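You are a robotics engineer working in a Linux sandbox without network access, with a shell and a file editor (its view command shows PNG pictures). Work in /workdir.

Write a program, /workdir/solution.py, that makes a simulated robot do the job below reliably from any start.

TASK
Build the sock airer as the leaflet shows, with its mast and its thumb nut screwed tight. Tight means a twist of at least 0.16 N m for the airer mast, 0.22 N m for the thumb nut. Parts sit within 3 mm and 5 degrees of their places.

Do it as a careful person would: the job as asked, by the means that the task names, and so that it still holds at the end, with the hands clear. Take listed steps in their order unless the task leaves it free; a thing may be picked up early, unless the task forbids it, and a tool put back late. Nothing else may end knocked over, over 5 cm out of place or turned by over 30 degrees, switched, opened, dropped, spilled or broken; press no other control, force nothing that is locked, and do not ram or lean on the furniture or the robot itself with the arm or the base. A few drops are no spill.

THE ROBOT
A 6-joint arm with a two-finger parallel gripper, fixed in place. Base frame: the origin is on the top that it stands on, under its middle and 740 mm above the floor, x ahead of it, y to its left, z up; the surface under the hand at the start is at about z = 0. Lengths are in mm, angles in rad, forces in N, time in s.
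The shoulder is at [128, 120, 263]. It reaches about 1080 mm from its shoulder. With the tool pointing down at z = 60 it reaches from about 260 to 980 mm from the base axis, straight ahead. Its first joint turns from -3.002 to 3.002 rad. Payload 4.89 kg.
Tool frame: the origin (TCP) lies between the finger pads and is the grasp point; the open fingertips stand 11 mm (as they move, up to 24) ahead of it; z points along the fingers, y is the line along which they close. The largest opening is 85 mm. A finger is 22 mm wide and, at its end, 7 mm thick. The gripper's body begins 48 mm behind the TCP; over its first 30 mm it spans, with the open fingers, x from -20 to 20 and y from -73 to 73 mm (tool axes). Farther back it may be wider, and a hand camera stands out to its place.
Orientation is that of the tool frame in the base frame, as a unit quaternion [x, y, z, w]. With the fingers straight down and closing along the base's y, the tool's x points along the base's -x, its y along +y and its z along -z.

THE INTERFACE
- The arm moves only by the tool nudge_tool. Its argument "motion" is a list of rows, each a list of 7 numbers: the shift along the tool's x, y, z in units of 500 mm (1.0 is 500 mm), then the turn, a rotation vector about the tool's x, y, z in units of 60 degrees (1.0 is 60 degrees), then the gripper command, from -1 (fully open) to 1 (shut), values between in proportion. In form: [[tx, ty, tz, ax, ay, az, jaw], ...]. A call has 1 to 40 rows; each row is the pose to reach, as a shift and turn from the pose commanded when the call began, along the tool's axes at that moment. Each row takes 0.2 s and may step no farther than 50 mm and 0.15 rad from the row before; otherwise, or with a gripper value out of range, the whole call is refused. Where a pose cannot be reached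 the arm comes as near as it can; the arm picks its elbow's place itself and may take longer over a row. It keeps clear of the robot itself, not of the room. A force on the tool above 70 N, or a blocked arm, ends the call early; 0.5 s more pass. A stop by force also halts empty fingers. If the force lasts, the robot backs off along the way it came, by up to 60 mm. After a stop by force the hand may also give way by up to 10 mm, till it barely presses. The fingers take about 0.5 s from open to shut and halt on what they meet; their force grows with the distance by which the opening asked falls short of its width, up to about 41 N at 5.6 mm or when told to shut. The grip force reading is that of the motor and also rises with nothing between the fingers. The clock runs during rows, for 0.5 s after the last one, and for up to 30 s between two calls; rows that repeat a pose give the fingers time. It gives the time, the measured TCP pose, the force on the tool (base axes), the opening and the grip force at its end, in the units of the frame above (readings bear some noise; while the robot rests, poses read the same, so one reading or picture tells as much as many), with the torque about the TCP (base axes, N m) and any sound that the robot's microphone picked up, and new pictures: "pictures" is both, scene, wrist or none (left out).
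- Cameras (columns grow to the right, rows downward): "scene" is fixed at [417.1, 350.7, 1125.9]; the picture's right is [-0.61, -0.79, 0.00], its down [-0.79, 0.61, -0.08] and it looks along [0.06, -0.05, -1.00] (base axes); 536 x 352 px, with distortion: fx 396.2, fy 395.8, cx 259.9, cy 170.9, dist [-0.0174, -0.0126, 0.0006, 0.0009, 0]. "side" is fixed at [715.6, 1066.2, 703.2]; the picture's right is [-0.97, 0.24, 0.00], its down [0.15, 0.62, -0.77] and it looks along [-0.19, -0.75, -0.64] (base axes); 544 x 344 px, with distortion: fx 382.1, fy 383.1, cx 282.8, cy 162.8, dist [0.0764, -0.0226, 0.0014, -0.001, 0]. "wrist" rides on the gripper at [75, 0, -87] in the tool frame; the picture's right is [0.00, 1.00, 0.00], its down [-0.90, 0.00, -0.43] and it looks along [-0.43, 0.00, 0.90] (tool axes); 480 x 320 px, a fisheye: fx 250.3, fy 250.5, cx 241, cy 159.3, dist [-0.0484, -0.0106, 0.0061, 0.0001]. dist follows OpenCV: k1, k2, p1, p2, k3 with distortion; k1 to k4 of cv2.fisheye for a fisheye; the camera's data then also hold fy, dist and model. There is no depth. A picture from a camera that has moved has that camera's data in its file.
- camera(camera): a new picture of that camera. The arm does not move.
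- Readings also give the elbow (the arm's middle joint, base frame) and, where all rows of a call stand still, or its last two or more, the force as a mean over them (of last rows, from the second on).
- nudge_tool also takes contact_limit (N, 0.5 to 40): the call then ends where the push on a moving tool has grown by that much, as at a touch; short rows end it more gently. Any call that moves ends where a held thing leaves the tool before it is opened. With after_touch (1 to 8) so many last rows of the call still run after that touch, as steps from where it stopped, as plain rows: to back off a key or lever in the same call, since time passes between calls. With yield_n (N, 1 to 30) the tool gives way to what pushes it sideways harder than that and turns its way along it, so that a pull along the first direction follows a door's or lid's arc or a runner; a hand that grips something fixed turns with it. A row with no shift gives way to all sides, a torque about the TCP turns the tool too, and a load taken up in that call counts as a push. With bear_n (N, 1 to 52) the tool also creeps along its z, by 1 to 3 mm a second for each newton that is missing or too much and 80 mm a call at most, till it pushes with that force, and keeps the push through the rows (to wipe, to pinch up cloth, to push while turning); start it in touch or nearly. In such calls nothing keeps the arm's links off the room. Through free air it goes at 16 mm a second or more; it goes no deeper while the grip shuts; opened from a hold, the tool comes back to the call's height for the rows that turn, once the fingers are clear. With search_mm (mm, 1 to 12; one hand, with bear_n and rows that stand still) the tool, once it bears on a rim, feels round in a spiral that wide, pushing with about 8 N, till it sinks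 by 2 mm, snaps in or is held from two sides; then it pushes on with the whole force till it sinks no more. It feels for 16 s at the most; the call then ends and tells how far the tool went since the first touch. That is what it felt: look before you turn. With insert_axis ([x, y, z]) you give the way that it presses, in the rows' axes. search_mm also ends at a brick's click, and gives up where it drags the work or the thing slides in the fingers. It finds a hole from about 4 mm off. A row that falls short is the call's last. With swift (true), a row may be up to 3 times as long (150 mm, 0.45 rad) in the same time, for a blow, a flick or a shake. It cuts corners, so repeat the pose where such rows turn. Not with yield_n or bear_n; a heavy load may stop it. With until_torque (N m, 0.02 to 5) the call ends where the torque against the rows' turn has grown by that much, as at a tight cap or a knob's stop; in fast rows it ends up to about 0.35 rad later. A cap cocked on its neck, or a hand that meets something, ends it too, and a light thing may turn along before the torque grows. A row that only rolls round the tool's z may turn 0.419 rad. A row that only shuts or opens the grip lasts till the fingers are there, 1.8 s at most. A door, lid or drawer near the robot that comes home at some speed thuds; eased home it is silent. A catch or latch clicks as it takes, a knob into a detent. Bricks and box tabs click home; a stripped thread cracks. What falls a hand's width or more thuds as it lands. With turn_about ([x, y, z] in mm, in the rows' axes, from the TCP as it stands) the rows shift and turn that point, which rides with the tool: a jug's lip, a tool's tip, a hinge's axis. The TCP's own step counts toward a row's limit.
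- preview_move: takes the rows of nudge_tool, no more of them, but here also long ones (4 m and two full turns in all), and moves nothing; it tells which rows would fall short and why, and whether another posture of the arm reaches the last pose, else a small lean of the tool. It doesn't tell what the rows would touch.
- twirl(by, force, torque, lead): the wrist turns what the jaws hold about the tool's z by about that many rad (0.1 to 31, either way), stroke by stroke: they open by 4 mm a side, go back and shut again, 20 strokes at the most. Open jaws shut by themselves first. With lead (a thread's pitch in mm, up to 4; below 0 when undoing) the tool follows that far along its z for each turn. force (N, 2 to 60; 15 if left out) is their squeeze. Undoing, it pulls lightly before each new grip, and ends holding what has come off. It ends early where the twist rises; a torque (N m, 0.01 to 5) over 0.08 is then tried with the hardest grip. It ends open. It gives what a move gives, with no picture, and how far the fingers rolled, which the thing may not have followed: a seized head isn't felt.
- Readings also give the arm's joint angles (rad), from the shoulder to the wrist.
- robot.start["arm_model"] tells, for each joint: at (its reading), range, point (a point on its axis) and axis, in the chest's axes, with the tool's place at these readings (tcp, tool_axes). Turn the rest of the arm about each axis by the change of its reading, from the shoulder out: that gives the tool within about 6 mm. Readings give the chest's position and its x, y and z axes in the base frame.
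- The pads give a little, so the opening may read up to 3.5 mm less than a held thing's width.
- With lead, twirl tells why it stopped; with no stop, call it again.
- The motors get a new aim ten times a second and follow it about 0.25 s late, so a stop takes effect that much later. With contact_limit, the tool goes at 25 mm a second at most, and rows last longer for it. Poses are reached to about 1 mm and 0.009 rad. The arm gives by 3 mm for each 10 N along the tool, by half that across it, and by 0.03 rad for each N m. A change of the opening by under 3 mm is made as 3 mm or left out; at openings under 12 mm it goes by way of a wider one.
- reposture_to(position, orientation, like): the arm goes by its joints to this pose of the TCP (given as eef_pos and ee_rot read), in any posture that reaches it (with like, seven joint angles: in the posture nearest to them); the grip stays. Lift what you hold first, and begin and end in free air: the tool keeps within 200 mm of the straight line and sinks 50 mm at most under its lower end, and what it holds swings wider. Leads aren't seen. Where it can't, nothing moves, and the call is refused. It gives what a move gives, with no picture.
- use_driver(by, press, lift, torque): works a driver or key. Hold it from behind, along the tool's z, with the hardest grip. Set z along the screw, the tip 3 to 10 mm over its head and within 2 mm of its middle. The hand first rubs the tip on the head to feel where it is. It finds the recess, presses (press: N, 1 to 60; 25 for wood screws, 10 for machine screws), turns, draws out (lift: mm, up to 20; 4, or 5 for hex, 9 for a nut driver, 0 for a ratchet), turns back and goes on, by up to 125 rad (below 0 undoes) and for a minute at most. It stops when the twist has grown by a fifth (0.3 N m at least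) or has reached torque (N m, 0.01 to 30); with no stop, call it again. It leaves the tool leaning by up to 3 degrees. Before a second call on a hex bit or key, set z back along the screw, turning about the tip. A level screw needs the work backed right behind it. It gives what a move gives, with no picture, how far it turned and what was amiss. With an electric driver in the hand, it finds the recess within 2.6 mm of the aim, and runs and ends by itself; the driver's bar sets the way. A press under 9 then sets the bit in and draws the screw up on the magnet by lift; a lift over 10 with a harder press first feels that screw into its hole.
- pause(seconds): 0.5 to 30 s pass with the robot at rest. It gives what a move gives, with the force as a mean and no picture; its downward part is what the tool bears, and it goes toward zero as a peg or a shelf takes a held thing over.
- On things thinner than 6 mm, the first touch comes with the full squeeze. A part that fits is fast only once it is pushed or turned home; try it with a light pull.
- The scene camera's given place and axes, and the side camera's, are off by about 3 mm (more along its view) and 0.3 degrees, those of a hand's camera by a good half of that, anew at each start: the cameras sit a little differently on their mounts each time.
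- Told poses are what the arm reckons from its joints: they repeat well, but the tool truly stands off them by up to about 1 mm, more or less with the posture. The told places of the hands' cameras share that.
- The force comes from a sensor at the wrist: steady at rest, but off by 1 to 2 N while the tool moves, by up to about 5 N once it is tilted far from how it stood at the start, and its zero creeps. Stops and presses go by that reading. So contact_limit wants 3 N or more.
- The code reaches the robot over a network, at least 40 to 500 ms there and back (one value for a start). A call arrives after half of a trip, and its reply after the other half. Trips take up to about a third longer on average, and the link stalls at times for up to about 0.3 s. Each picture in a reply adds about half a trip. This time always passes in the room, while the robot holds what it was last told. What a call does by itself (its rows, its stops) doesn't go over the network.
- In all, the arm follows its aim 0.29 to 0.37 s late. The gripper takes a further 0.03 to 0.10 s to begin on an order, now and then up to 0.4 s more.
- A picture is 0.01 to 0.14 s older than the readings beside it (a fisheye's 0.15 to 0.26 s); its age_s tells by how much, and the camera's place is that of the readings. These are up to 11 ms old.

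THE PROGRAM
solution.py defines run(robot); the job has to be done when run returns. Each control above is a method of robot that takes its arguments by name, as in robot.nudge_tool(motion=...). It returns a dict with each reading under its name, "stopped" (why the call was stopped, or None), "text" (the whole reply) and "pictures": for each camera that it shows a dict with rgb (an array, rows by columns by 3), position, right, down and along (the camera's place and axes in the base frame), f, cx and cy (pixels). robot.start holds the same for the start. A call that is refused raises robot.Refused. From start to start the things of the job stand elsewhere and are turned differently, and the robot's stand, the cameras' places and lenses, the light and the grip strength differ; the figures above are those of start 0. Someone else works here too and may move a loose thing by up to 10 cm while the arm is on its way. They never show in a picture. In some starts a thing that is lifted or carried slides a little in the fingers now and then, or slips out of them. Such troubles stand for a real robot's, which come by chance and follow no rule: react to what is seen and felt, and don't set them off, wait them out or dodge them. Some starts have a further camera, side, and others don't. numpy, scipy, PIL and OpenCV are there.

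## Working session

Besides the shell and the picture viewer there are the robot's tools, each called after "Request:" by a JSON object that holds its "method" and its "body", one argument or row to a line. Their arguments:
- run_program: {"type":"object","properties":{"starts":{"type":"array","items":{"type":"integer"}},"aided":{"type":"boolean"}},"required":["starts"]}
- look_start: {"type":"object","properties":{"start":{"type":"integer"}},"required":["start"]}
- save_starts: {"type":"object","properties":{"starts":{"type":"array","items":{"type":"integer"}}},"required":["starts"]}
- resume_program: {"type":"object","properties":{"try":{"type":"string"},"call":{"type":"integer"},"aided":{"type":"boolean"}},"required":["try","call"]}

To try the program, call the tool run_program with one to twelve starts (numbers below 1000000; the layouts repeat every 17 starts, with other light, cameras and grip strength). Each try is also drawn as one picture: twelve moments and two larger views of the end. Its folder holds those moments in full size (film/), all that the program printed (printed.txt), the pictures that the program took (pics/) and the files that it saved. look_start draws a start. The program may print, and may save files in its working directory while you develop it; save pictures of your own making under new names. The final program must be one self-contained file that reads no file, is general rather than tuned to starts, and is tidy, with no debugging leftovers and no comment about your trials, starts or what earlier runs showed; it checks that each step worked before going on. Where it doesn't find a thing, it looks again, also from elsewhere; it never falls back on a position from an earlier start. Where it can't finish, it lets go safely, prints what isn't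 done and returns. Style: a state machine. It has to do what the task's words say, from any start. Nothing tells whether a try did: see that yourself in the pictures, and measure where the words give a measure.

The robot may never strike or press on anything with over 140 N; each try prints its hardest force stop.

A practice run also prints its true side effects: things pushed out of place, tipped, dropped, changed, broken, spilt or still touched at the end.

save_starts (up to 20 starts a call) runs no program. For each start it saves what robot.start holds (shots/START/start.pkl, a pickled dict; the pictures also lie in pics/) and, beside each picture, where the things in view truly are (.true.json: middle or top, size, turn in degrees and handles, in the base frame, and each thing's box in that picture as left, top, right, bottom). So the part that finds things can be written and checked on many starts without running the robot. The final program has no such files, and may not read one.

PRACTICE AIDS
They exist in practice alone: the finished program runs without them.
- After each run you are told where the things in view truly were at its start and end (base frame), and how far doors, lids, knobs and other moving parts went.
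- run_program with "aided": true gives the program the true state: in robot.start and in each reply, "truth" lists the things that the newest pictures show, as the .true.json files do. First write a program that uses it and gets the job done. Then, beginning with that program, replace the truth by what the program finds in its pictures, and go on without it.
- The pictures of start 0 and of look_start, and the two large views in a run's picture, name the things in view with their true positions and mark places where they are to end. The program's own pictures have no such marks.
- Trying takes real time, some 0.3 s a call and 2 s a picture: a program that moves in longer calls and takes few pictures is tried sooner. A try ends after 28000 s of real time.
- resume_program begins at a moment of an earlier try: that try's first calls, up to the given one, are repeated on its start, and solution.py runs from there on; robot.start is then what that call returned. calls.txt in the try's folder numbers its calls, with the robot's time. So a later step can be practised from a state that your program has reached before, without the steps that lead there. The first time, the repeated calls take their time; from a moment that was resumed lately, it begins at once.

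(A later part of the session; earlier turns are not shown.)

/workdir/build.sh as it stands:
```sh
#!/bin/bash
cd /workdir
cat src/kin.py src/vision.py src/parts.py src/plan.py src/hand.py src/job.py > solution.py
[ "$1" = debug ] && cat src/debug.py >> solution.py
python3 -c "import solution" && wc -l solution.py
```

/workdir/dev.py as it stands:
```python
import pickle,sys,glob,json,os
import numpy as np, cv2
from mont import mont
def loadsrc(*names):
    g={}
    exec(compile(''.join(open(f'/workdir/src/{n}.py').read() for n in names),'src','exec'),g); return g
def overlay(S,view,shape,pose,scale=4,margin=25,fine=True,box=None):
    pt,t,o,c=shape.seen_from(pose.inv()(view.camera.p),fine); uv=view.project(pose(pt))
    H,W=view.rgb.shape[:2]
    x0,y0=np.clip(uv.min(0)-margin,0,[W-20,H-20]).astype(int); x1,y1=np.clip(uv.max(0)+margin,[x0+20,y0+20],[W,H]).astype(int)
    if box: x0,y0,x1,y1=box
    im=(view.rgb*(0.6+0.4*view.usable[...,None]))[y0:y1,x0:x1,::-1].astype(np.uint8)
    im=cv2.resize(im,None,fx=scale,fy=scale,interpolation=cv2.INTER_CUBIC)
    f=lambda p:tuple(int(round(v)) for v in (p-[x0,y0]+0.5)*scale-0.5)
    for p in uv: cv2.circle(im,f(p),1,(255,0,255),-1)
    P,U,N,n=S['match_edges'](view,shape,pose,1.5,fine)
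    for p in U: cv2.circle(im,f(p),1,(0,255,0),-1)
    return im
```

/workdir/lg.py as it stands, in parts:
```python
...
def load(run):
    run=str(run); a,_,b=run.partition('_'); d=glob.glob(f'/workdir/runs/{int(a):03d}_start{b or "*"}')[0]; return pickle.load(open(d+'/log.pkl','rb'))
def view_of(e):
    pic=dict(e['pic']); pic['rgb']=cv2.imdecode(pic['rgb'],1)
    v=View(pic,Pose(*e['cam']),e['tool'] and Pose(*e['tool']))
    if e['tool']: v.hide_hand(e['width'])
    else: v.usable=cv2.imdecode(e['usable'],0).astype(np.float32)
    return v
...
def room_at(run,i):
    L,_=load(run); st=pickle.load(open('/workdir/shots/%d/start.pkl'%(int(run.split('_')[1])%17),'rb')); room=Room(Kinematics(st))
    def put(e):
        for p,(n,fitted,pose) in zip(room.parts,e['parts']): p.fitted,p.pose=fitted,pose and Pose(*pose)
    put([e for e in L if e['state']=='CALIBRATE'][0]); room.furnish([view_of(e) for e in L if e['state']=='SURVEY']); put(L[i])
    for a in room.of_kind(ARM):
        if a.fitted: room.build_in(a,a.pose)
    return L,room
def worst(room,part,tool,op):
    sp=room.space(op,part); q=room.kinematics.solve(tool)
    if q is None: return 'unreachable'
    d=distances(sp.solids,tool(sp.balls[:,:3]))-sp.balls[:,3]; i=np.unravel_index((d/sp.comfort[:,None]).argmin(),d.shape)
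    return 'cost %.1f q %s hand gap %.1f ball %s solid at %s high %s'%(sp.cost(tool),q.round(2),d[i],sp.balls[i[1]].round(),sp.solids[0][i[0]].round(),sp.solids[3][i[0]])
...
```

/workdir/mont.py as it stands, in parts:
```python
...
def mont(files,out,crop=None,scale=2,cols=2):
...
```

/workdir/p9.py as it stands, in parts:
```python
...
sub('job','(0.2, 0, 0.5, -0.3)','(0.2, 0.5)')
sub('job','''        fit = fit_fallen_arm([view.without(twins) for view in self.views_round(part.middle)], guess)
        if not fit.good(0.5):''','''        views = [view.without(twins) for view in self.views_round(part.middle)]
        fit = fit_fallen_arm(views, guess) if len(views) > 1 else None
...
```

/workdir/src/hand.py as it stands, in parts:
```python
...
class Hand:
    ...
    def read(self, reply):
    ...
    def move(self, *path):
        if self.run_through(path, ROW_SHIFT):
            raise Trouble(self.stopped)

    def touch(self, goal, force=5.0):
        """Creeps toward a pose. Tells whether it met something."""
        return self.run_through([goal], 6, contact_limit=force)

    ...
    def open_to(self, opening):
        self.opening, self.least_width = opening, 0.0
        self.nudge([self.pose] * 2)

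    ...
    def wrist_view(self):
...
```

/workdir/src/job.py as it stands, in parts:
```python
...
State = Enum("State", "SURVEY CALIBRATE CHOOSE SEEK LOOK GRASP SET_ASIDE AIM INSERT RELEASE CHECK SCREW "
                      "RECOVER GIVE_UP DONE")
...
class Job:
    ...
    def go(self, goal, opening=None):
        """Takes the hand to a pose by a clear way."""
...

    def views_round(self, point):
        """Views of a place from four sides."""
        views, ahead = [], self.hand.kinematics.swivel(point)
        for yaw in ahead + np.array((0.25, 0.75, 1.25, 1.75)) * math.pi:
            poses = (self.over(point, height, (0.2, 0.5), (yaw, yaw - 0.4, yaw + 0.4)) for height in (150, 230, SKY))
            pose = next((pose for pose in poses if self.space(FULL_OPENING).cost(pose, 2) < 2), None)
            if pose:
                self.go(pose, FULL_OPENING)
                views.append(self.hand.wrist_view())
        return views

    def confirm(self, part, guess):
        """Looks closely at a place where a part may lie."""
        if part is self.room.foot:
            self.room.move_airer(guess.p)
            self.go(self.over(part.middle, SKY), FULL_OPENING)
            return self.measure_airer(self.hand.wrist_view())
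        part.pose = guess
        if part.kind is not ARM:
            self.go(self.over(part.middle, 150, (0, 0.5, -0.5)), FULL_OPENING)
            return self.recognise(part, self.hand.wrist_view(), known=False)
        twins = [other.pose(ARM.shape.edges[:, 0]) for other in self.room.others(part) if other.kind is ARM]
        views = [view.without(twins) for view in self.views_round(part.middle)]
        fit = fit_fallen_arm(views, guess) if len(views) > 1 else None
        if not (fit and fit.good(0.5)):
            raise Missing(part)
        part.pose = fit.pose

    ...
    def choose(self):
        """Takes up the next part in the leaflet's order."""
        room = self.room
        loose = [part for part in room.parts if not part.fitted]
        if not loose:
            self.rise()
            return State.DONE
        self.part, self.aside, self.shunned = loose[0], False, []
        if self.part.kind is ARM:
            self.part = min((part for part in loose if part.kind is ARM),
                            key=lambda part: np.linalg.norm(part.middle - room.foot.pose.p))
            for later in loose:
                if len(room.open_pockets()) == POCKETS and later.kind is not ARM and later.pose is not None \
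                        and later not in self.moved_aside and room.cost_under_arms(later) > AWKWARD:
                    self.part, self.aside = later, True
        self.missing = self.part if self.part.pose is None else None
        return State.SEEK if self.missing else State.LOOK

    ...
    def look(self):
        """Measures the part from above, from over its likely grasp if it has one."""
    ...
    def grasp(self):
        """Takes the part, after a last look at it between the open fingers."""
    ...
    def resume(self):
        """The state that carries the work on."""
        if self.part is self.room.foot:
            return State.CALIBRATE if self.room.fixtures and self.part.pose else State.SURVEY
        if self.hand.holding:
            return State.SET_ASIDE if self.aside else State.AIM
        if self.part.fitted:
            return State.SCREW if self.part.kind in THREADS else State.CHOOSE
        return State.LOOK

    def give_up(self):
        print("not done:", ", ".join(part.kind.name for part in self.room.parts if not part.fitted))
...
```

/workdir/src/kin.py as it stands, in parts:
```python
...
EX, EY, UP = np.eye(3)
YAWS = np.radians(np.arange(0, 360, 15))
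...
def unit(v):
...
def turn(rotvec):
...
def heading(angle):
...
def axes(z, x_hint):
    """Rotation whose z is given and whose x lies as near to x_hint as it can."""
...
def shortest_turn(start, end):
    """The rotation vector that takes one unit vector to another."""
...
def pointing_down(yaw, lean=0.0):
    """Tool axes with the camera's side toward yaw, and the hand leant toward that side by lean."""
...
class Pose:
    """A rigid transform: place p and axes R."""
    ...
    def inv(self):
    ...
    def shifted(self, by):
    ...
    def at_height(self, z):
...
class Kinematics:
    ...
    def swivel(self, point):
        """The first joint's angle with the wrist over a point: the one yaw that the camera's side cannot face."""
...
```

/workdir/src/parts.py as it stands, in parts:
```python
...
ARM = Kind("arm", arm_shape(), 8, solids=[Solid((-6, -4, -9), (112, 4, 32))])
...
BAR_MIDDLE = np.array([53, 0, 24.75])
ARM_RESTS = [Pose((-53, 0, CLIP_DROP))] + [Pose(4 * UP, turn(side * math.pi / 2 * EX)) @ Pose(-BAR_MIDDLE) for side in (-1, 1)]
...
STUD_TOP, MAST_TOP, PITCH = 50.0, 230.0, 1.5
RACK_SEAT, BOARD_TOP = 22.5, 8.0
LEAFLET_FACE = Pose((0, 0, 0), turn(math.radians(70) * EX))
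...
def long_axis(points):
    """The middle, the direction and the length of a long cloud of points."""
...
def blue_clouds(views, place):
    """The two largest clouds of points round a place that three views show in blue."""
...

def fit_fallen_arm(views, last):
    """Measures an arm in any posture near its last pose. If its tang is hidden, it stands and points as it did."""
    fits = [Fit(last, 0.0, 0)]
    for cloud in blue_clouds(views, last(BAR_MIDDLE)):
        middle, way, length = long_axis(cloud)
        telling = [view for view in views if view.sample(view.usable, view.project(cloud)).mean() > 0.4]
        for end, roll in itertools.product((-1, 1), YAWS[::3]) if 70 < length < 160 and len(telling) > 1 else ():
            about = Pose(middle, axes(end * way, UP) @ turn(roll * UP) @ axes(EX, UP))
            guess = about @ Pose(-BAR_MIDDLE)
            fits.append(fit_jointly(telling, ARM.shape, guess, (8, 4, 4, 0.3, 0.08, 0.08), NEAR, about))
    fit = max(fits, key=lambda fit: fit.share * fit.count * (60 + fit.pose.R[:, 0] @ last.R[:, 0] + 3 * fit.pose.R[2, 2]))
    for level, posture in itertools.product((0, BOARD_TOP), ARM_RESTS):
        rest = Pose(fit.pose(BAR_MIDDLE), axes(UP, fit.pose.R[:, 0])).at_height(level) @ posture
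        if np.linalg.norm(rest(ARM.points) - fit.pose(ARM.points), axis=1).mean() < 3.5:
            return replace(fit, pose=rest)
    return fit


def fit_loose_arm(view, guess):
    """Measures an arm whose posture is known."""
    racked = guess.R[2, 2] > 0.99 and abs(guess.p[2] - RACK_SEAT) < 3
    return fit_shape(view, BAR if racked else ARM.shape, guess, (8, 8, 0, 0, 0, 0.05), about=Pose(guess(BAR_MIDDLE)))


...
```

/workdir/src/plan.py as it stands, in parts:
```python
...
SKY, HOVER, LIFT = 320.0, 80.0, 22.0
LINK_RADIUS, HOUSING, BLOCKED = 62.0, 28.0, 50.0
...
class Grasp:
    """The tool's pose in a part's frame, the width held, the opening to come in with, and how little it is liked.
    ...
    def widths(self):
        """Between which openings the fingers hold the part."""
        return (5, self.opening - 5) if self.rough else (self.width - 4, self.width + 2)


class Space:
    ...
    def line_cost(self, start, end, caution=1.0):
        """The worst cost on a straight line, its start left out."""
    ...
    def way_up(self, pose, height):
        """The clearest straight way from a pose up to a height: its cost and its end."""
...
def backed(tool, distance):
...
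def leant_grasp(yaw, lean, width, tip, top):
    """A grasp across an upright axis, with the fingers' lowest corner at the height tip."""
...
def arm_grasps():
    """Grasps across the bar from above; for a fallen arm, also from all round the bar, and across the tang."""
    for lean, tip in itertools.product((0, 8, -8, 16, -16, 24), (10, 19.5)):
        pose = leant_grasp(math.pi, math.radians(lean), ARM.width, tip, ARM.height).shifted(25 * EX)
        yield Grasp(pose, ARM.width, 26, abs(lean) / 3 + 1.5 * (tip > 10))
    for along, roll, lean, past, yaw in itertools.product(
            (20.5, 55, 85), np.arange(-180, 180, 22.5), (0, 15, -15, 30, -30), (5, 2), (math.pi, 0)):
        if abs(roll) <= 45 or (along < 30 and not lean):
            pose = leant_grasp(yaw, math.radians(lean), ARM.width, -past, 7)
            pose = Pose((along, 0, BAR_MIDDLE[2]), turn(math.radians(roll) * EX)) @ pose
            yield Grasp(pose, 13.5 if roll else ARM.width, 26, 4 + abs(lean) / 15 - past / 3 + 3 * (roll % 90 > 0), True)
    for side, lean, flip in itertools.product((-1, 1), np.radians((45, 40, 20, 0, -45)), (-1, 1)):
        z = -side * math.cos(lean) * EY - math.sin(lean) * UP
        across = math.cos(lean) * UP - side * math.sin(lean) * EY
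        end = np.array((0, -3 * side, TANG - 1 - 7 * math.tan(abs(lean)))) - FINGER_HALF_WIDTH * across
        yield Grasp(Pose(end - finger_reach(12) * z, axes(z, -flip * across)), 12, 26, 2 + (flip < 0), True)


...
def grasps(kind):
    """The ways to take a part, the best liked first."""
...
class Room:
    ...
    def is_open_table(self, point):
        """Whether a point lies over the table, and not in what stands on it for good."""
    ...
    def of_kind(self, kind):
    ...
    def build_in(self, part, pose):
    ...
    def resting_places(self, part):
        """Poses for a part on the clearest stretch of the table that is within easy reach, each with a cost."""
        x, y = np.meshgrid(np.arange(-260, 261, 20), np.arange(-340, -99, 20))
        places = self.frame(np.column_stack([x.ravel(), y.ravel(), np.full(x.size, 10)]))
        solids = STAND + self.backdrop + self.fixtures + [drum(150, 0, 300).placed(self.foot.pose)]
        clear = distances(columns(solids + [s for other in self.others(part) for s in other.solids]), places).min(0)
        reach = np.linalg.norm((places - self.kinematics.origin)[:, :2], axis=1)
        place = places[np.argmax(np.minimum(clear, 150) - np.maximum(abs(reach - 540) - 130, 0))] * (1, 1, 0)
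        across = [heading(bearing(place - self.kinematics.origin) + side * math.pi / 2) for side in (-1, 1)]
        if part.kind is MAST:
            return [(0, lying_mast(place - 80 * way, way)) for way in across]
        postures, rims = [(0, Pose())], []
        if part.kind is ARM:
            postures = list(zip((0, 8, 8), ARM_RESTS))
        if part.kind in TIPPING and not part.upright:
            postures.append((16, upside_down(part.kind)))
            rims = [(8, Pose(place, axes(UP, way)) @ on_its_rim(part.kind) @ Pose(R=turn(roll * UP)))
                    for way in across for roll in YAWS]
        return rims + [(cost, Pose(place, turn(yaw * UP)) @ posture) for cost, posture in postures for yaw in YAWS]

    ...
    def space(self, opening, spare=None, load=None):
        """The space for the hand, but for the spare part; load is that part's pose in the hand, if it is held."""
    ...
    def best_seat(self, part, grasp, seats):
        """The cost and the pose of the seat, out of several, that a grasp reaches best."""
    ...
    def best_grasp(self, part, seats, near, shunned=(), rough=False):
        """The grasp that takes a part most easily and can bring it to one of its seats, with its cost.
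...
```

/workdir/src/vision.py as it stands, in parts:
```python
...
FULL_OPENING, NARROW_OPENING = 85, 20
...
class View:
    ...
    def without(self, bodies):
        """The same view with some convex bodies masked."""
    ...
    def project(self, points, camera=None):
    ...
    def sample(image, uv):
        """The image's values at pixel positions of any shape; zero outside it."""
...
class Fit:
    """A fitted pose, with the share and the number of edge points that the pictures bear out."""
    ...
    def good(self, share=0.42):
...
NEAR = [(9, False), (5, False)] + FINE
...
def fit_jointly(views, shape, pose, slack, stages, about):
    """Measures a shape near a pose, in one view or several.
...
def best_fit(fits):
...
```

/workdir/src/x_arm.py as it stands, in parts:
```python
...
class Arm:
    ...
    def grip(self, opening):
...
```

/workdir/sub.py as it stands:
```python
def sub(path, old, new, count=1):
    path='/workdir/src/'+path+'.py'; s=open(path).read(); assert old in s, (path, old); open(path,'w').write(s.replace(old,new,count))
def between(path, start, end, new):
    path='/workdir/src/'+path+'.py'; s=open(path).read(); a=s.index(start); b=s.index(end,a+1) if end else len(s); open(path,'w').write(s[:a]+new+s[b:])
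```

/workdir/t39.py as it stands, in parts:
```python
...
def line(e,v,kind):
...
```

View /workdir/v/a.png

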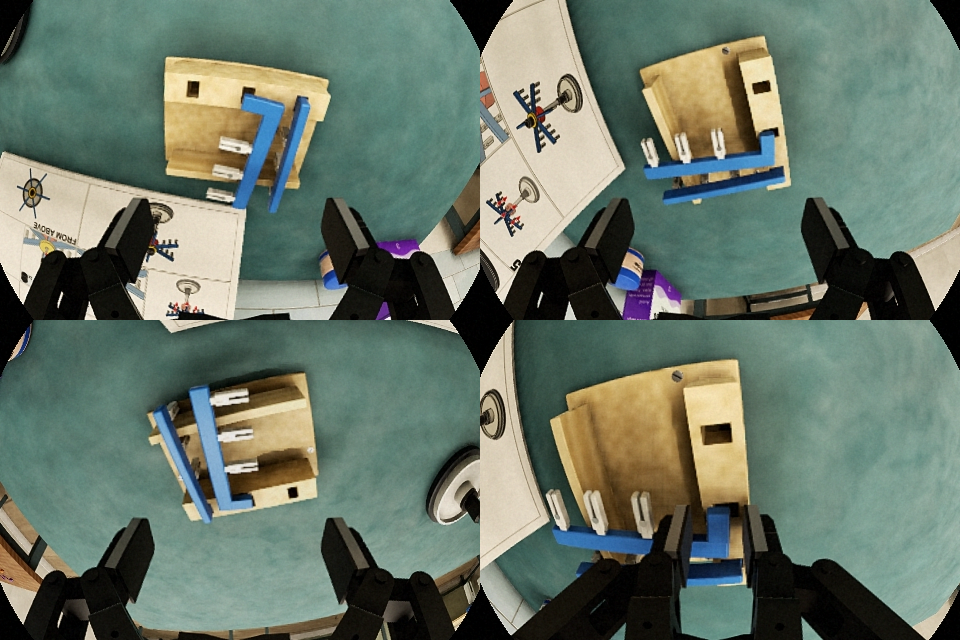

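```bash
cd /workdir && cat > t46.py <<'EOF'
from lg import *
L0,room=room_at('33_23',38)
L,_=load('36_23'); e=L[57]
for p,(n,fitted,pose) in zip(room.parts,e['parts']): p.fitted,p.pose=fitted,pose and Pose(*pose)
for a in room.of_kind(ARM):
    if a.fitted: room.build_in(a,a.pose)
part=[a for a in room.of_kind(ARM) if abs(a.pose.R[2,2])<0.5][0]
part.pose=Pose(part.pose(BAR_MIDDLE),axes(UP,part.pose.R[:,0])).at_height(40)@ARM_RESTS[1 if part.pose.R[2,1]<0 else 2]
print(part.pose.p,part.pose.R)
for g in grasps(ARM):
    tool=part.pose@g.pose
    if tool.R[2,2]<-0.6:
        sp=room.space(g.opening,part)
        print(g.pose.p.round(),g.pose.R[:,2].round(1),'%.1f'%g.cost,worst(room,part,tool,g.opening)[:110],'| line %.1f up %.1f'%(sp.line_cost(tool,backed(tool,HOVER)),sp.way_up(backed(tool,HOVER),280)[0]))
c,g=room.best_grasp(part,room.resting_places(part),Pose(R=pointing_down(0)),rough=True); print(c,g and g.pose.p)
EOF
python3 t46.py
```

```text
[ 831.03 -366.92   44.  ] [[-0.1   0.    0.99]
 [-0.99 -0.   -0.1 ]
 [ 0.   -1.    0.  ]]
[  0. -22.  19.] [ 0.   0.7 -0.7] 2.0 unreachable | line inf up inf
[  0. -22.  18.] [ 0.   0.8 -0.6] 2.0 unreachable | line inf up inf
[  0. -23.  12.] [ 0.   0.9 -0.3] 2.0 unreachable | line inf up inf
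[  0. -21.   6.] [0. 1. 0.] 2.0 cost 0.5 q [-0.6   1.12  0.81  1.94  1.57 -0.5 ] hand gap 1.3 ball [11. 13. 24.  0.] solid at [ 835. -362.   2 | line 0.0 up 0.0
[  0.  -6. -15.] [0.  0.7 0.7] 2.0 cost 350.4 q [-0.73  1.04  1.49  3.21  1.14 -0.48] hand gap -6.4 ball [ 0. 13. 24.  0.] solid at [ 835. -362.  | line 450.0 up 412.7
[ 20. -19.  25.] [ 0.  1. -0.] 2.3 cost 50.0 q [-0.61  1.21  0.64  1.85  1.57  1.06] hand gap -1.1 ball [11. 20. 24.  0.] solid at [ 878. -362.   | line 0.0 up 0.4
[ 20. -19.  25.] [ 0.  1. -0.] 2.3 cost 50.0 q [-0.61  1.21  0.64  1.85  1.57 -2.08] hand gap -1.1 ball [-11. -20.  24.   0.] solid at [ 878. -36 | line 0.0 up 0.4
[  0. -22.  19.] [ 0.   0.7 -0.7] 3.0 unreachable | line inf up inf
[  0. -22.  18.] [ 0.   0.8 -0.6] 3.0 unreachable | line inf up inf
[  0. -23.  12.] [ 0.   0.9 -0.3] 3.0 unreachable | line inf up inf
[  0. -21.   6.] [0. 1. 0.] 3.0 cost 0.5 q [-0.6   1.12  0.81  1.94  1.57  2.64] hand gap 1.3 ball [-11. -13.  24.   0.] solid at [ 835. -362. | line 0.0 up 0.0
[  0.  -6. -15.] [0.  0.7 0.7] 3.0 cost 350.4 q [-0.73  1.04  1.49  3.21  1.14  2.66] hand gap -6.4 ball [  0. -13.  24.   0.] solid at [ 835. -3 | line 450.0 up 412.7
[ 20. -22.  25.] [ 0.  1. -0.] 3.3 cost 50.0 q [-0.61  1.2   0.64  1.85  1.57  1.06] hand gap -1.1 ball [11. 20. 24.  0.] solid at [ 878. -362.   | line 0.0 up 0.4
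[ 20. -22.  25.] [ 0.  1. -0.] 3.3 cost 50.0 q [-0.61  1.2   0.64  1.85  1.57 -2.08] hand gap -1.1 ball [-11. -20.  24.   0.] solid at [ 878. -36 | line 0.0 up 0.4
[ 20. -13.  38.] [ 0.   0.7 -0.7] 5.3 unreachable | line inf up inf
[ 20. -13.  38.] [ 0.   0.7 -0.7] 5.3 unreachable | line inf up inf
[ 20. -18.  32.] [ 0.   0.9 -0.4] 5.3 unreachable | line inf up inf
[ 20. -18.  32.] [ 0.   0.9 -0.4] 5.3 unreachable | line inf up inf
[ 20. -18.  17.] [0.  0.9 0.4] 5.3 cost 100.0 q [-0.67  1.04  1.15  2.52  1.36  1.04] hand gap -1.4 ball [11. 20. 24.  0.] solid at [ 878. -362.  | line 50.0 up 0.0
[ 20. -18.  17.] [0.  0.9 0.4] 5.3 cost 100.0 q [-0.67  1.04  1.15  2.52  1.36 -2.11] hand gap -1.4 ball [-11. -20.  24.   0.] solid at [ 878. -3 | line 50.0 up 0.0
[ 20. -13.  11.] [0.  0.7 0.7] 5.3 cost 156.9 q [-0.74  1.07  1.38  3.13  1.14  1.09] hand gap -0.5 ball [ 14. -27.   5.   0.] solid at [ 835. -3 | line 450.0 up 253.2
[ 20. -13.  11.] [0.  0.7 0.7] 5.3 cost 156.9 q [-0.74  1.07  1.38  3.13  1.14 -2.05] hand gap -1.5 ball [-14.  32.  -3.   0.] solid at [ 835. -3 | line 450.0 up 253.2
[ 55. -13.  38.] [ 0.   0.7 -0.7] 5.3 unreachable | line inf up inf
[ 55. -13.  38.] [ 0.   0.7 -0.7] 5.3 unreachable | line inf up inf
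[ 85. -13.  38.] [ 0.   0.7 -0.7] 5.3 unreachable | line inf up inf
[ 85. -13.  38.] [ 0.   0.7 -0.7] 5.3 unreachable | line inf up inf
[ 16. -15.  40.] [ 0.3  0.7 -0.7] 6.3 unreachable | line inf up inf
[ 25. -15.  40.] [-0.3  0.7 -0.7] 6.3 unreachable | line inf up inf
[ 25. -15.  40.] [-0.3  0.7 -0.7] 6.3 unreachable | line inf up inf
[ 16. -15.  40.] [ 0.3  0.7 -0.7] 6.3 unreachable | line inf up inf
[ 50. -15.  40.] [ 0.3  0.7 -0.7] 6.3 unreachable | line inf up inf
[ 60. -15.  40.] [-0.3  0.7 -0.7] 6.3 unreachable | line inf up inf
[ 60. -15.  40.] [-0.3  0.7 -0.7] 6.3 unreachable | line inf up inf
[ 50. -15.  40.] [ 0.3  0.7 -0.7] 6.3 unreachable | line inf up inf
[ 80. -15.  40.] [ 0.3  0.7 -0.7] 6.3 unreachable | line inf up inf
[ 90. -15.  40.] [-0.3  0.7 -0.7] 6.3 unreachable | line inf up inf
[ 90. -15.  40.] [-0.3  0.7 -0.7] 6.3 unreachable | line inf up inf
[ 80. -15.  40.] [ 0.3  0.7 -0.7] 6.3 unreachable | line inf up inf
[ 20. -16.  40.] [ 0.   0.7 -0.7] 6.3 unreachable | line inf up inf
[ 20. -16.  40.] [ 0.   0.7 -0.7] 6.3 unreachable | line inf up inf
[ 20. -20.  33.] [ 0.   0.9 -0.4] 6.3 unreachable | line inf up inf
[ 20. -20.  33.] [ 0.   0.9 -0.4] 6.3 unreachable | line inf up inf
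[ 20. -20.  16.] [0.  0.9 0.4] 6.3 cost 100.0 q [-0.67  1.03  1.16  2.52  1.36  1.03] hand gap -0.2 ball [11. 20. 24.  0.] solid at [ 878. -362.  | line 50.0 up 0.0
[ 20. -20.  16.] [0.  0.9 0.4] 6.3 cost 100.0 q [-0.67  1.03  1.16  2.52  1.36 -2.11] hand gap -0.2 ball [-11. -20.  24.   0.] solid at [ 878. -3 | line 50.0 up 0.0
[ 20. -16.   9.] [0.  0.7 0.7] 6.3 cost 151.5 q [-0.74  1.06  1.39  3.13  1.14  1.09] hand gap -0.7 ball [ 14. -27.   5.   0.] solid at [ 835. -3 | line 450.0 up 253.6
[ 20. -16.   9.] [0.  0.7 0.7] 6.3 cost 157.3 q [-0.74  1.06  1.39  3.13  1.14 -2.05] hand gap -0.7 ball [-14.  27.   5.   0.] solid at [ 835. -3 | line 450.0 up 253.6
[ 55. -16.  40.] [ 0.   0.7 -0.7] 6.3 unreachable | line inf up inf
[ 55. -16.  40.] [ 0.   0.7 -0.7] 6.3 unreachable | line inf up inf
[ 85. -16.  40.] [ 0.   0.7 -0.7] 6.3 unreachable | line inf up inf
[ 85. -16.  40.] [ 0.   0.7 -0.7] 6.3 unreachable | line inf up inf
[ 15. -17.  42.] [ 0.3  0.7 -0.7] 7.3 unreachable | line inf up inf
[ 26. -17.  42.] [-0.3  0.7 -0.7] 7.3 unreachable | line inf up inf
[ 26. -17.  42.] [-0.3  0.7 -0.7] 7.3 unreachable | line inf up inf
[ 15. -17.  42.] [ 0.3  0.7 -0.7] 7.3 unreachable | line inf up inf
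[ 10. -15.  40.] [ 0.5  0.6 -0.6] 7.3 unreachable | line inf up inf
[ 31. -15.  40.] [-0.5  0.6 -0.6] 7.3 unreachable | line inf up inf
[ 31. -15.  40.] [-0.5  0.6 -0.6] 7.3 unreachable | line inf up inf
[ 10. -15.  40.] [ 0.5  0.6 -0.6] 7.3 unreachable | line inf up inf
[ 50. -17.  42.] [ 0.3  0.7 -0.7] 7.3 unreachable | line inf up inf
[ 60. -17.  42.] [-0.3  0.7 -0.7] 7.3 unreachable | line inf up inf
[ 60. -17.  42.] [-0.3  0.7 -0.7] 7.3 unreachable | line inf up inf
[ 50. -17.  42.] [ 0.3  0.7 -0.7] 7.3 unreachable | line inf up inf
[ 45. -15.  40.] [ 0.5  0.6 -0.6] 7.3 unreachable | line inf up inf
[ 65. -15.  40.] [-0.5  0.6 -0.6] 7.3 unreachable | line inf up inf
[ 65. -15.  40.] [-0.5  0.6 -0.6] 7.3 unreachable | line inf up inf
[ 45. -15.  40.] [ 0.5  0.6 -0.6] 7.3 unreachable | line inf up inf
[ 80. -17.  42.] [ 0.3  0.7 -0.7] 7.3 unreachable | line inf up inf
[ 90. -17.  42.] [-0.3  0.7 -0.7] 7.3 unreachable | line inf up inf
[ 90. -17.  42.] [-0.3  0.7 -0.7] 7.3 unreachable | line inf up inf
[ 80. -17.  42.] [ 0.3  0.7 -0.7] 7.3 unreachable | line inf up inf
[ 75. -15.  40.] [ 0.5  0.6 -0.6] 7.3 unreachable | line inf up inf
[ 95. -15.  40.] [-0.5  0.6 -0.6] 7.3 unreachable | line inf up inf
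[ 95. -15.  40.] [-0.5  0.6 -0.6] 7.3 unreachable | line inf up inf
[ 75. -15.  40.] [ 0.5  0.6 -0.6] 7.3 unreachable | line inf up inf
[ 10. -17.  42.] [ 0.5  0.6 -0.6] 8.3 unreachable | line inf up inf
[ 31. -17.  42.] [-0.5  0.6 -0.6] 8.3 unreachable | line inf up inf
[ 31. -17.  42.] [-0.5  0.6 -0.6] 8.3 unreachable | line inf up inf
[ 10. -17.  42.] [ 0.5  0.6 -0.6] 8.3 unreachable | line inf up inf
[ 44. -17.  42.] [ 0.5  0.6 -0.6] 8.3 unreachable | line inf up inf
[ 66. -17.  42.] [-0.5  0.6 -0.6] 8.3 unreachable | line inf up inf
[ 66. -17.  42.] [-0.5  0.6 -0.6] 8.3 unreachable | line inf up inf
[ 44. -17.  42.] [ 0.5  0.6 -0.6] 8.3 unreachable | line inf up inf
[ 74. -17.  42.] [ 0.5  0.6 -0.6] 8.3 unreachable | line inf up inf
[ 96. -17.  42.] [-0.5  0.6 -0.6] 8.3 unreachable | line inf up inf
[ 96. -17.  42.] [-0.5  0.6 -0.6] 8.3 unreachable | line inf up inf
[ 74. -17.  42.] [ 0.5  0.6 -0.6] 8.3 unreachable | line inf up inf
11.87855741517965 [  0. -21.   6.]
```

```bash
cd /workdir && cat > p10.py <<'EOF'
from sub import *
between('job','    def views_round(self','    def confirm','''    def views_round(self, point):
        """Views of a place from up to four sides, each from as near as there is room."""
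        def cost(pose):
            camera = pose @ mount
            aside = np.linalg.norm(shortest_turn(camera.R[:, 2], unit(point - camera.p)))
            return space.cost(pose, 2) + 5 * aside ** 2 if aside < 0.6 else BLOCKED

        views, space, mount = [], self.space(FULL_OPENING), self.hand.mount
        turns = [pointing_down(yaw, lean) for lean in (0, 0.3, -0.3, 0.6, -0.6) for yaw in YAWS]
        for side in self.hand.kinematics.swivel(point) + YAWS[3::6]:
            for height in (240, 320, 400):
                eye = Pose(point + 120 * heading(side)).at_height(height).p
                pose = min((Pose(eye - R @ mount.p, R) for R in turns), key=cost)
                if cost(pose) < 2.5:
                    self.go(pose, FULL_OPENING)
                    views.append(self.hand.wrist_view())
                    break
        return views

''')
sub('parts','RACK_SEAT, BOARD_TOP = 22.5, 8.0','RACK_SEAT, RACK_TOP, BOARD_TOP = 22.5, 40.0, 8.0')
sub('parts','itertools.product((0, BOARD_TOP), ARM_RESTS)','itertools.product((0, BOARD_TOP, RACK_TOP), ARM_RESTS)')
between('plan','    for along, roll, lean, past, yaw in','    for side, lean, flip in','''    for along, roll, lean, past, yaw, opening in itertools.product(
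            (20.5, 55, 85), np.arange(-180, 180, 22.5), (0, 15, -15, 30, -30), (5, 2.5), (math.pi, 0), (26, 20)):
        if abs(roll) <= 45 or (along < 30 and not lean):
            pose = leant_grasp(yaw, math.radians(lean), ARM.width, -past, 7)
            cost = 3 + abs(lean) / 15 - past / 3 + 3 * (roll % 90 > 0) + (opening < 26)
            yield Grasp(Pose((along, 0, BAR_MIDDLE[2]), turn(math.radians(roll) * EX)) @ pose, 13.5, opening, cost, True)
''')
sub('plan','12, 26, 2 + (flip < 0), True)','12, 26, 5 + (flip < 0), True)')
sub('plan','(5, self.opening - 5)','(5, self.opening - 4)')
sub('plan','list(zip((0, 8, 8), ARM_RESTS))','list(zip((0, 12, 12), ARM_RESTS))')
sub('job','key=lambda part: np.linalg.norm(part.middle - room.foot.pose.p))','key=lambda part: (part.troubles, np.linalg.norm(part.middle - room.foot.pose.p)))')
sub('job','''        return State.LOOK

    def give_up''','''        return State.LOOK if self.grip else State.CHOOSE

    def give_up''')
EOF
python3 p10.py && ./build.sh debug && cat > e4.py <<'EOF'
hand,room=job.hand,job.room
job.choose(); part=job.part; job.look(); job.grasp()
seat=[s for c,s in room.resting_places(part) if c==0]; s=room.best_seat(part,job.grip,[(0,x) for x in seat])[1]
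tool=s@Pose(12*UP,turn(0.5*EX))@job.grip.pose; job.go(tool.shifted(60*UP)); hand.touch(tool); hand.open_to(30); hand.move(backed(hand.pose,80)); part.pose=s
rough=[x for x in grasps(ARM) if x.rough]
def pick(pred):
    c=[x for x in rough if pred(x) and (part.pose@x.pose).R[2,2]<-0.6]
    return min(c,key=lambda x:x.cost+room.space(x.opening,part).cost(part.pose@x.pose))
for name,pred in (('tang0',lambda x:x.width==12 and abs(x.pose.R[2,2])<0.01),('bar',lambda x:x.width==13.5 and abs(x.pose.R[2,2])<0.01 and abs(x.pose.p[1])>20),('tang20',lambda x:x.width==12 and -0.4<x.pose.R[2,2]<-0.3),('tang45',lambda x:x.width==12 and x.pose.R[2,2]<-0.7)):
    job.confirm(part,part.pose); job.grip=pick(pred); job.plan_grasp=lambda:None
    try:
        job.grasp(); w=hand.width; p=hand.pose
        for k in range(2): hand.move(p.shifted(150*EX)@Pose(R=turn(0.8*UP)),p)
        print(name,'held',w,hand.width); tool=part.pose@job.grip.pose; job.go(tool.shifted(40*UP)); hand.touch(tool.shifted(-2*UP),4); print('  down',(hand.pose.p-tool.p).round(1)); hand.open_to(26); hand.move(backed(hand.pose,80))
    except Trouble as e: print(name,e); hand.open_to(26)
EOF
echo "033_start18 97 e4.py" > resume.txt
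```

```text
1906 solution.py
```

Request:
{"method": "resume_program", "body": {
  "try": "033_start18",
  "call": 97,
  "aided": true
}}

```text
start 18: the program crashed; ended at 331 s after 11 calls; force stops 0; side effects: sa arm3 is still touched; picture: runs/037_start18/film.png
truly, at the start (base frame, mm): airer foot middle [375.0, -539.0, 25.0], turned 80.0 degrees; drip dish middle [135.0, -429.0, 11.0], turned 65.0 degrees; slotted crown middle [215.0, -232.0, 12.0], turned 44.0 degrees; airer arm middle [416.0, -223.0, 34.0], turned 0.0 degrees; airer arm middle [416.0, -265.0, 34.0], turned 0.0 degrees; airer arm middle [416.0, -307.0, 34.0], turned 0.0 degrees; airer arm middle [416.0, -743.0, 34.0], turned 0.0 degrees; airer arm middle [416.0, -785.0, 34.0], turned 0.0 degrees; airer arm middle [416.0, -827.0, 34.0], turned 0.0 degrees; locking disc middle [233.0, -797.0, 12.0], turned 64.0 degrees; airer mast middle [91.0, -687.0, 15.0], turned -94.0 degrees; thumb nut middle [207.0, -566.0, 13.0], turned -15.0 degrees; sock airer leaflet middle [611.0, -476.0, 133.0], turned -87.0 degrees
truly, at the end (base frame, mm): airer foot middle [375.0, -539.0, 25.0], turned 80.0 degrees; drip dish middle [375.0, -539.0, 25.0], turned 64.0 degrees; slotted crown middle [374.0, -539.0, 183.0], turned 18.0 degrees; airer arm middle [416.0, -223.0, 34.0], turned 0.0 degrees; airer arm middle [416.0, -265.0, 34.0], turned 0.0 degrees; airer arm middle [416.0, -307.0, 34.0], turned 0.0 degrees; airer arm middle [416.0, -742.0, 113.0], turned 0.0 degrees; airer arm middle [416.0, -785.0, 34.0], turned 0.0 degrees; airer arm middle [416.0, -827.0, 34.0], turned 0.0 degrees; locking disc middle [233.0, -797.0, 12.0], turned 64.0 degrees; airer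 mast middle [375.0, -539.0, 133.0], turned 71.0 degrees; thumb nut middle [207.0, -566.0, 13.0], turned -15.0 degrees; wool rinse flask cap middle [646.0, -972.0, 177.0], turned -88.0 degrees; sock airer leaflet middle [611.0, -476.0, 133.0], turned -87.0 degrees; wool rinse flask middle [646.0, -972.0, 93.0], turned -88.0 degrees
calls 8 views 2 real 14 s
Traceback (most recent call last):
  File "solution.py", line 1903, in run
    if resumed and exp != '-': exec(open('/workdir/' + exp).read(), dict(g, job=job, say=say, spy=spy, _true=_true))
                               ~~~~^^^^^^^^^^^^^^^^^^^^^^^^^^^^^^^^^^^^^^^^^^^^^^^^^^^^^^^^^^^^^^^^^^^^^^^^^^^^^^^^^
  File "<string>", line 4, in <module>
  File "solution.py", line 1386, in go
    raise Trouble("there is no clear way")
<run_path>.Trouble: there is no clear way
```

```bash
cd /workdir && grep -n "DROP\|fallen\|TROUBLE\|rough True\|SET_ASIDE\|leant\|over seat" runs/037_start18/log.txt | cut -c1-170
```

```text
(no output)
```

```bash
cd /workdir && python3 - <<'EOF'
s=open('e4.py').read()
s=s.replace("tool=s@Pose(12*UP,turn(0.5*EX))@job.grip.pose;","tool=min((x@Pose(12*UP,turn(a*EX))@job.grip.pose for a in (0.45,-0.45) for x in seat),key=lambda t:job.space().cost(t)+job.space().cost(t.shifted(60*UP),3));")
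open('e4.py','w').write(s)
EOF
```

```text
(no output)
```

Request:
{"method": "resume_program", "body": {
  "try": "033_start18",
  "call": 97,
  "aided": true
}}

```text
start 18: the program ran to its end; ended at 515 s after 78 calls; force stops 0; side effects: none; picture: runs/038_start18/film.png
truly, at the start (base frame, mm): airer foot middle [375.0, -539.0, 25.0], turned 80.0 degrees; drip dish middle [135.0, -429.0, 11.0], turned 65.0 degrees; slotted crown middle [215.0, -232.0, 12.0], turned 44.0 degrees; airer arm middle [416.0, -223.0, 34.0], turned 0.0 degrees; airer arm middle [416.0, -265.0, 34.0], turned 0.0 degrees; airer arm middle [416.0, -307.0, 34.0], turned 0.0 degrees; airer arm middle [416.0, -743.0, 34.0], turned 0.0 degrees; airer arm middle [416.0, -785.0, 34.0], turned 0.0 degrees; airer arm middle [416.0, -827.0, 34.0], turned 0.0 degrees; locking disc middle [233.0, -797.0, 12.0], turned 64.0 degrees; airer mast middle [91.0, -687.0, 15.0], turned -94.0 degrees; thumb nut middle [207.0, -566.0, 13.0], turned -15.0 degrees; sock airer leaflet middle [611.0, -476.0, 133.0], turned -87.0 degrees
truly, at the end (base frame, mm): airer foot middle [375.0, -539.0, 25.0], turned 80.0 degrees; drip dish middle [375.0, -539.0, 25.0], turned 64.0 degrees; slotted crown middle [374.0, -539.0, 183.0], turned 18.0 degrees; airer arm middle [416.0, -223.0, 34.0], turned 0.0 degrees; airer arm middle [416.0, -265.0, 34.0], turned 0.0 degrees; airer arm middle [416.0, -307.0, 34.0], turned 0.0 degrees; airer arm middle [71.0, -430.0, 4.0], turned 23.0 degrees; airer arm middle [416.0, -785.0, 34.0], turned 0.0 degrees; airer arm middle [416.0, -827.0, 34.0], turned 0.0 degrees; locking disc middle [233.0, -797.0, 12.0], turned 64.0 degrees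; airer mast middle [375.0, -539.0, 133.0], turned 71.0 degrees; thumb nut middle [207.0, -566.0, 13.0], turned -15.0 degrees
tang0 there is no clear way
bar there is no clear way
tang20 held 12.0 12.0
  down [ 0.3 -0.2 -0. ]
tang45 held 12.0 12.0
  down [-0.4  0.2  0.2]
calls 75 views 20 real 146 s
```

```bash
cd /workdir && grep -n "DROP\|fallen\|TROUBLE\|rough True\|SET_ASIDE\|leant\|over seat" runs/038_start18/log.txt | cut -c1-170
```

```text
13:      fallen 0.86 993 mid [  75. -444.    4.] x [0.93 0.37 0.  ] z [ 0.37 -0.93  0.  ] tilt 90 truth [-0.  -0.7 -0. ] tilt 90 1 s
15:  TROUBLE Trouble('there is no clear way')
16:    grip [ 0. 21.  6.] [-0. -1. -0.] open 26 cost 5.0 w 85.2 aside False rough True
21:      fallen 0.79 757 mid [  76. -443.    7.] x [0.93 0.37 0.01] z [-0.35  0.87 -0.35] tilt 110 truth [ 10.3 -25.1   7.6] tilt 90 1 s
23:  TROUBLE Trouble('there is no clear way')
24:    grip [ 20.5  -21.5   24.75] [ 0.  1. -0.] open 26 cost 2.2 w 84.7 aside False rough True
29:      fallen 0.83 844 mid [  75. -443.    4.] x [0.93 0.37 0.  ] z [ 0.37 -0.93  0.  ] tilt 90 truth [-0.2 -0.7 -0. ] tilt 90 1 s
33:    grip [ 0.   23.31 12.32] [-0.   -0.94 -0.34] open 26 cost 5.0 w 12.0 aside False rough True
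38:      fallen 0.75 757 mid [  75. -443.    4.] x [0.93 0.38 0.  ] z [ 0.38 -0.93  0.  ] tilt 90 truth [ 0.3 -0.1 -0. ] tilt 90 1 s
42:    grip [ 0.   21.75 19.19] [-0.   -0.71 -0.71] open 26 cost 5.0 w 12.0 aside False rough True
```

```bash
cd /workdir && sed -n 8,24p runs/038_start18/log.txt | cut -c1-150; python3 - <<'EOF'
from lg import *
L,_=load('38_18')
idx=[i for i,e in enumerate(L) if 'fallen' in e]; print(idx)
i=idx[1]; n,lp,lR,fp,fR=L[i]['fallen']
mont([overlay(S,view_of(L[j]),ARM.shape,Pose(fp,fR),scale=3,margin=30) for j in range(i-n+1,i+1)],'v/a.png',scale=1,cols=2)
for j in range(i-n+1,i+1): print(L[j]['cam'][0].round(), L[j]['tool'][1][:,2])
EOF
```

```text
    grip [25.   0.  43.5] [ 0.  0. -1.] open 26 cost 1.5 w 7.9 aside False rough False
    view 2 wrist_view call 16 tcp [ 113.2 -454.9  152.2]
    view 3 wrist_view call 18 tcp [ 114.9 -404.6  151.6]
    view 4 wrist_view call 20 tcp [  52.3 -350.4  132.6]
    view 5 wrist_view call 22 tcp [  18.3 -480.6  133.4]
      fallen 0.86 993 mid [  75. -444.    4.] x [0.93 0.37 0.  ] z [ 0.37 -0.93  0.  ] tilt 90 truth [-0.  -0.7 -0. ] tilt 90 1 s
GRASP arm call 22 t 44
  TROUBLE Trouble('there is no clear way')
    grip [ 0. 21.  6.] [-0. -1. -0.] open 26 cost 5.0 w 85.2 aside False rough True
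    view 6 wrist_view call 26 tcp [  84.1 -483.   151.6]
    view 7 wrist_view call 28 tcp [ 106.3 -425.8  152.2]
    view 8 wrist_view call 30 tcp [  50.5 -360.9  133.1]
    view 9 wrist_view call 32 tcp [   5.8 -511.7  132.9]
      fallen 0.79 757 mid [  76. -443.    7.] x [0.93 0.37 0.01] z [-0.35  0.87 -0.35] tilt 110 truth [ 10.3 -25.1   7.6] tilt 90 1 s
GRASP arm call 32 t 63
  TROUBLE Trouble('there is no clear way')
    grip [ 20.5  -21.5   24.75] [ 0.  1. -0.] open 26 cost 2.2 w 84.7 aside False rough True
[5, 9, 13, 18]
[ 123. -549.  240.] [-0. -0. -1.]
[ 172. -387.  241.] [ 0.  0. -1.]
[  10. -338.  240.] [-0.26  0.15 -0.96]
[ -39. -500.  240.] [-0.29  0.08 -0.95]
```

View /workdir/v/a.png

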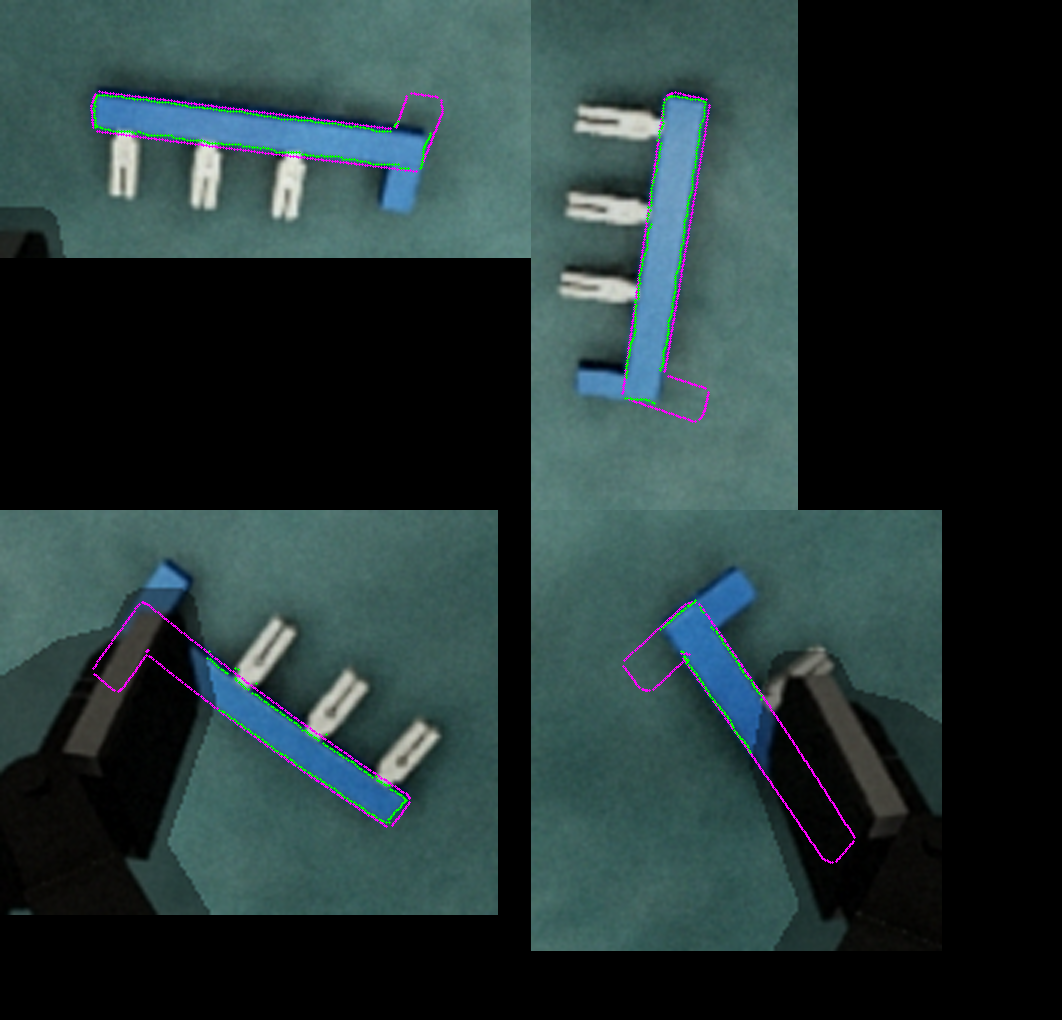

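```bash
cd /workdir && cat > p11.py <<'EOF'
from sub import *
between('parts','def fit_fallen_arm','def fit_loose_arm','''def fit_arm_along(views, middle, way, last):
    """The best fit of an arm whose bar lies on a line. One that hides its tang stands and points as it last did."""
    frames = [Pose(middle, axes(end * way, UP) @ turn(roll * UP) @ axes(EX, UP)) for end in (-1, 1) for roll in YAWS[::3]]
    fits = [fit_jointly(views, ARM.shape, frame @ Pose(-BAR_MIDDLE), (8, 4, 4, 0.15, 0.08, 0.08), NEAR, frame)
            for frame in frames]
    return max(fits, key=lambda fit: fit.share * fit.count * (60 + fit.pose.R[:, 0] @ last.R[:, 0] + 3 * fit.pose.R[2, 2]))


def fit_fallen_arm(views, last):
    """Measures an arm in any posture near its last pose."""
    fit = Fit(last, 0.0, 0)
    for cloud in blue_clouds(views, last(BAR_MIDDLE)) if len(views) > 1 else ():
        middle, way, length = long_axis(cloud)
        telling = [view for view in views if view.sample(view.usable, view.project(cloud)).mean() > 0.4]
        if 70 < length < 160 and len(telling) > 1:
            rough = fit_arm_along(telling, middle, way, last).pose
            fit = best_fit([fit, fit_arm_along(telling, rough(BAR_MIDDLE), rough.R[:, 0], last)])
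    for level, posture in itertools.product((0, BOARD_TOP, RACK_TOP), ARM_RESTS):
        rest = Pose(fit.pose(BAR_MIDDLE), axes(UP, fit.pose.R[:, 0])).at_height(level) @ posture
        if np.linalg.norm(rest(ARM.points) - fit.pose(ARM.points), axis=1).mean() < 3.5:
            return replace(fit, pose=rest)
    return fit


''')
sub('job','''        views = [view.without(twins) for view in self.views_round(part.middle)]
        fit = fit_fallen_arm(views, guess) if len(views) > 1 else None
        if not (fit and fit.good(0.5)):''','''        fit = fit_fallen_arm([view.without(twins) for view in self.views_round(part.middle)], guess)
        if not fit.good(0.58):''')
sub('job','''            camera = pose @ mount
            aside = np.linalg.norm(shortest_turn(camera.R[:, 2], unit(point - camera.p)))
            return space.cost(pose, 2) + 5 * aside ** 2 if aside < 0.6 else BLOCKED
''','''            x, y, z = (pose @ mount).inv()(point)
            aside = math.hypot(0.5 * math.atan2(x, z), math.atan2(y, z) + 0.15)
            return space.cost(pose, 2) + 10 * aside ** 2 if aside < 0.45 else BLOCKED
''')
sub('plan','''        reach = np.linalg.norm((places - self.kinematics.origin)[:, :2], axis=1)
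        place = places[np.argmax(np.minimum(clear, 150) - np.maximum(abs(reach - 540) - 130, 0))] * (1, 1, 0)
''','''        x, y, _ = (places - self.kinematics.origin).T
        strain = np.maximum(abs(np.hypot(x, y) - 540) - 130, 0) + 200 * np.maximum(-1.15 - np.arctan2(y, x), 0)
        place = places[np.argmax(np.minimum(clear, 150) - strain)] * (1, 1, 0)
''')
EOF
python3 p11.py && ./build.sh debug && time python3 t45.py 38_18 36_23 34_18 | sed 's/np.float64//g' | cut -c1-70
```

```text
1912 solution.py
38_18 5 4 0.86  995 err [-0. -1. -0.] tilt 90/90  [(2354, (12.0), (122
38_18 9 4 0.80  810 err [-0. -0. -0.] tilt 90/90  [(1736, (9.0), (122.
38_18 13 4 0.81  825 err [ 0. -0. -0.] tilt 90/90  [(1748, (9.0), (122
38_18 18 4 0.76  767 err [ 0. -0. -0.] tilt 90/90  [(1723, (9.0), (122
36_23 5 4 0.93 1105 err [-0. -0. -1.] tilt 13/13  [(1312, (52.0), (124
36_23 15 4 0.91 1129 err [-0.  0. -0.] tilt 13/13  [(1387, (51.0), (12
36_23 25 4 0.79  980 err [-1. -0. -0.] tilt 90/90  [(1903, (9.0), (122
36_23 31 4 0.91 1158 err [-1. -0. -1.] tilt 0/0  [(1553, (31.0), (122.
36_23 41 4 0.90 1095 err [-1. -0. -0.] tilt 90/90  [(1775, (9.0), (121
36_23 47 4 0.90 1137 err [-1. -0. -1.] tilt 0/0  [(1564, (31.0), (122.
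36_23 56 3 0.76  662 err [-0. -1. -0.] tilt 90/90  [(2474, (38.0), (12
36_23 59 2 0.84  477 err [-1. -1. -0.] tilt 90/90  [(5622, (34.0), (15
36_23 62 2 0.84  479 err [-1. -1. -0.] tilt 90/90  [(5548, (35.0), (15
36_23 65 2 0.87  494 err [-1. -1. -0.] tilt 90/90  [(5566, (35.0), (15
36_23 69 2 0.92  405 err [24. -4. -5.] tilt 55/90 BAD [(5371, (34.0), 
36_23 73 3 0.83  707 err [-0. -1. -0.] tilt 90/90  [(2519, (40.0), (11
36_23 77 3 0.81  677 err [ 0. -1. -0.] tilt 90/90  [(2555, (40.0), (11
36_23 80 2 0.83  450 err [-1. -0. -0.] tilt 90/90  [(5747, (34.0), (14
36_23 83 2 0.62  392 err [140. -80.  49.] tilt 100/90 BAD [(3447, (35.
36_23 92 2 0.89  467 err [-1. -0. -0.] tilt 90/90  [(1122, (42.0), (12
36_23 95 3 0.81  636 err [ 0. -1. -0.] tilt 90/90  [(1110, (41.0), (12
36_23 98 2 0.81  437 err [-1. -0. -0.] tilt 90/90  [(5640, (35.0), (14
36_23 101 2 0.79  426 err [-1. -0. -0.] tilt 90/90  [(5551, (35.0), (1
36_23 104 2 0.81  442 err [-1. -1. -0.] tilt 90/90  [(5693, (34.0), (1
34_18 5 4 0.86 1100 err [ 1. -0. -0.] tilt 6/5  [(2916, (63.0), (132.0
34_18 15 4 0.86 1006 err [ 1. -0. -0.] tilt 90/90  [(8821, (36.0), (13
34_18 23 4 0.94 1164 err [ 1.  0. -0.] tilt 13/13  [(2489, (47.0), (13
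34_18 33 4 0.87 1087 err [ 0. -0. -1.] tilt 13/13  [(3119, (45.0), (13
34_18 47 4 0.88 1108 err [-0.  0. -1.] tilt 13/13  [(2983, (46.0), (13
34_18 55 4 0.92 1147 err [ 0. -1. -1.] tilt 0/0  [(2093, (30.0), (129.
real	0m46.095s
user	0m44.495s
sys	0m2.218s
```

```bash
cd /workdir && python3 - <<'EOF'
from sub import *
sub('job','        if not fit.good(0.58):','        if not (fit.good(0.58) and self.room.is_open_table(fit.pose(BAR_MIDDLE))):')
EOF
./build.sh debug
```

```text
1912 solution.py
```

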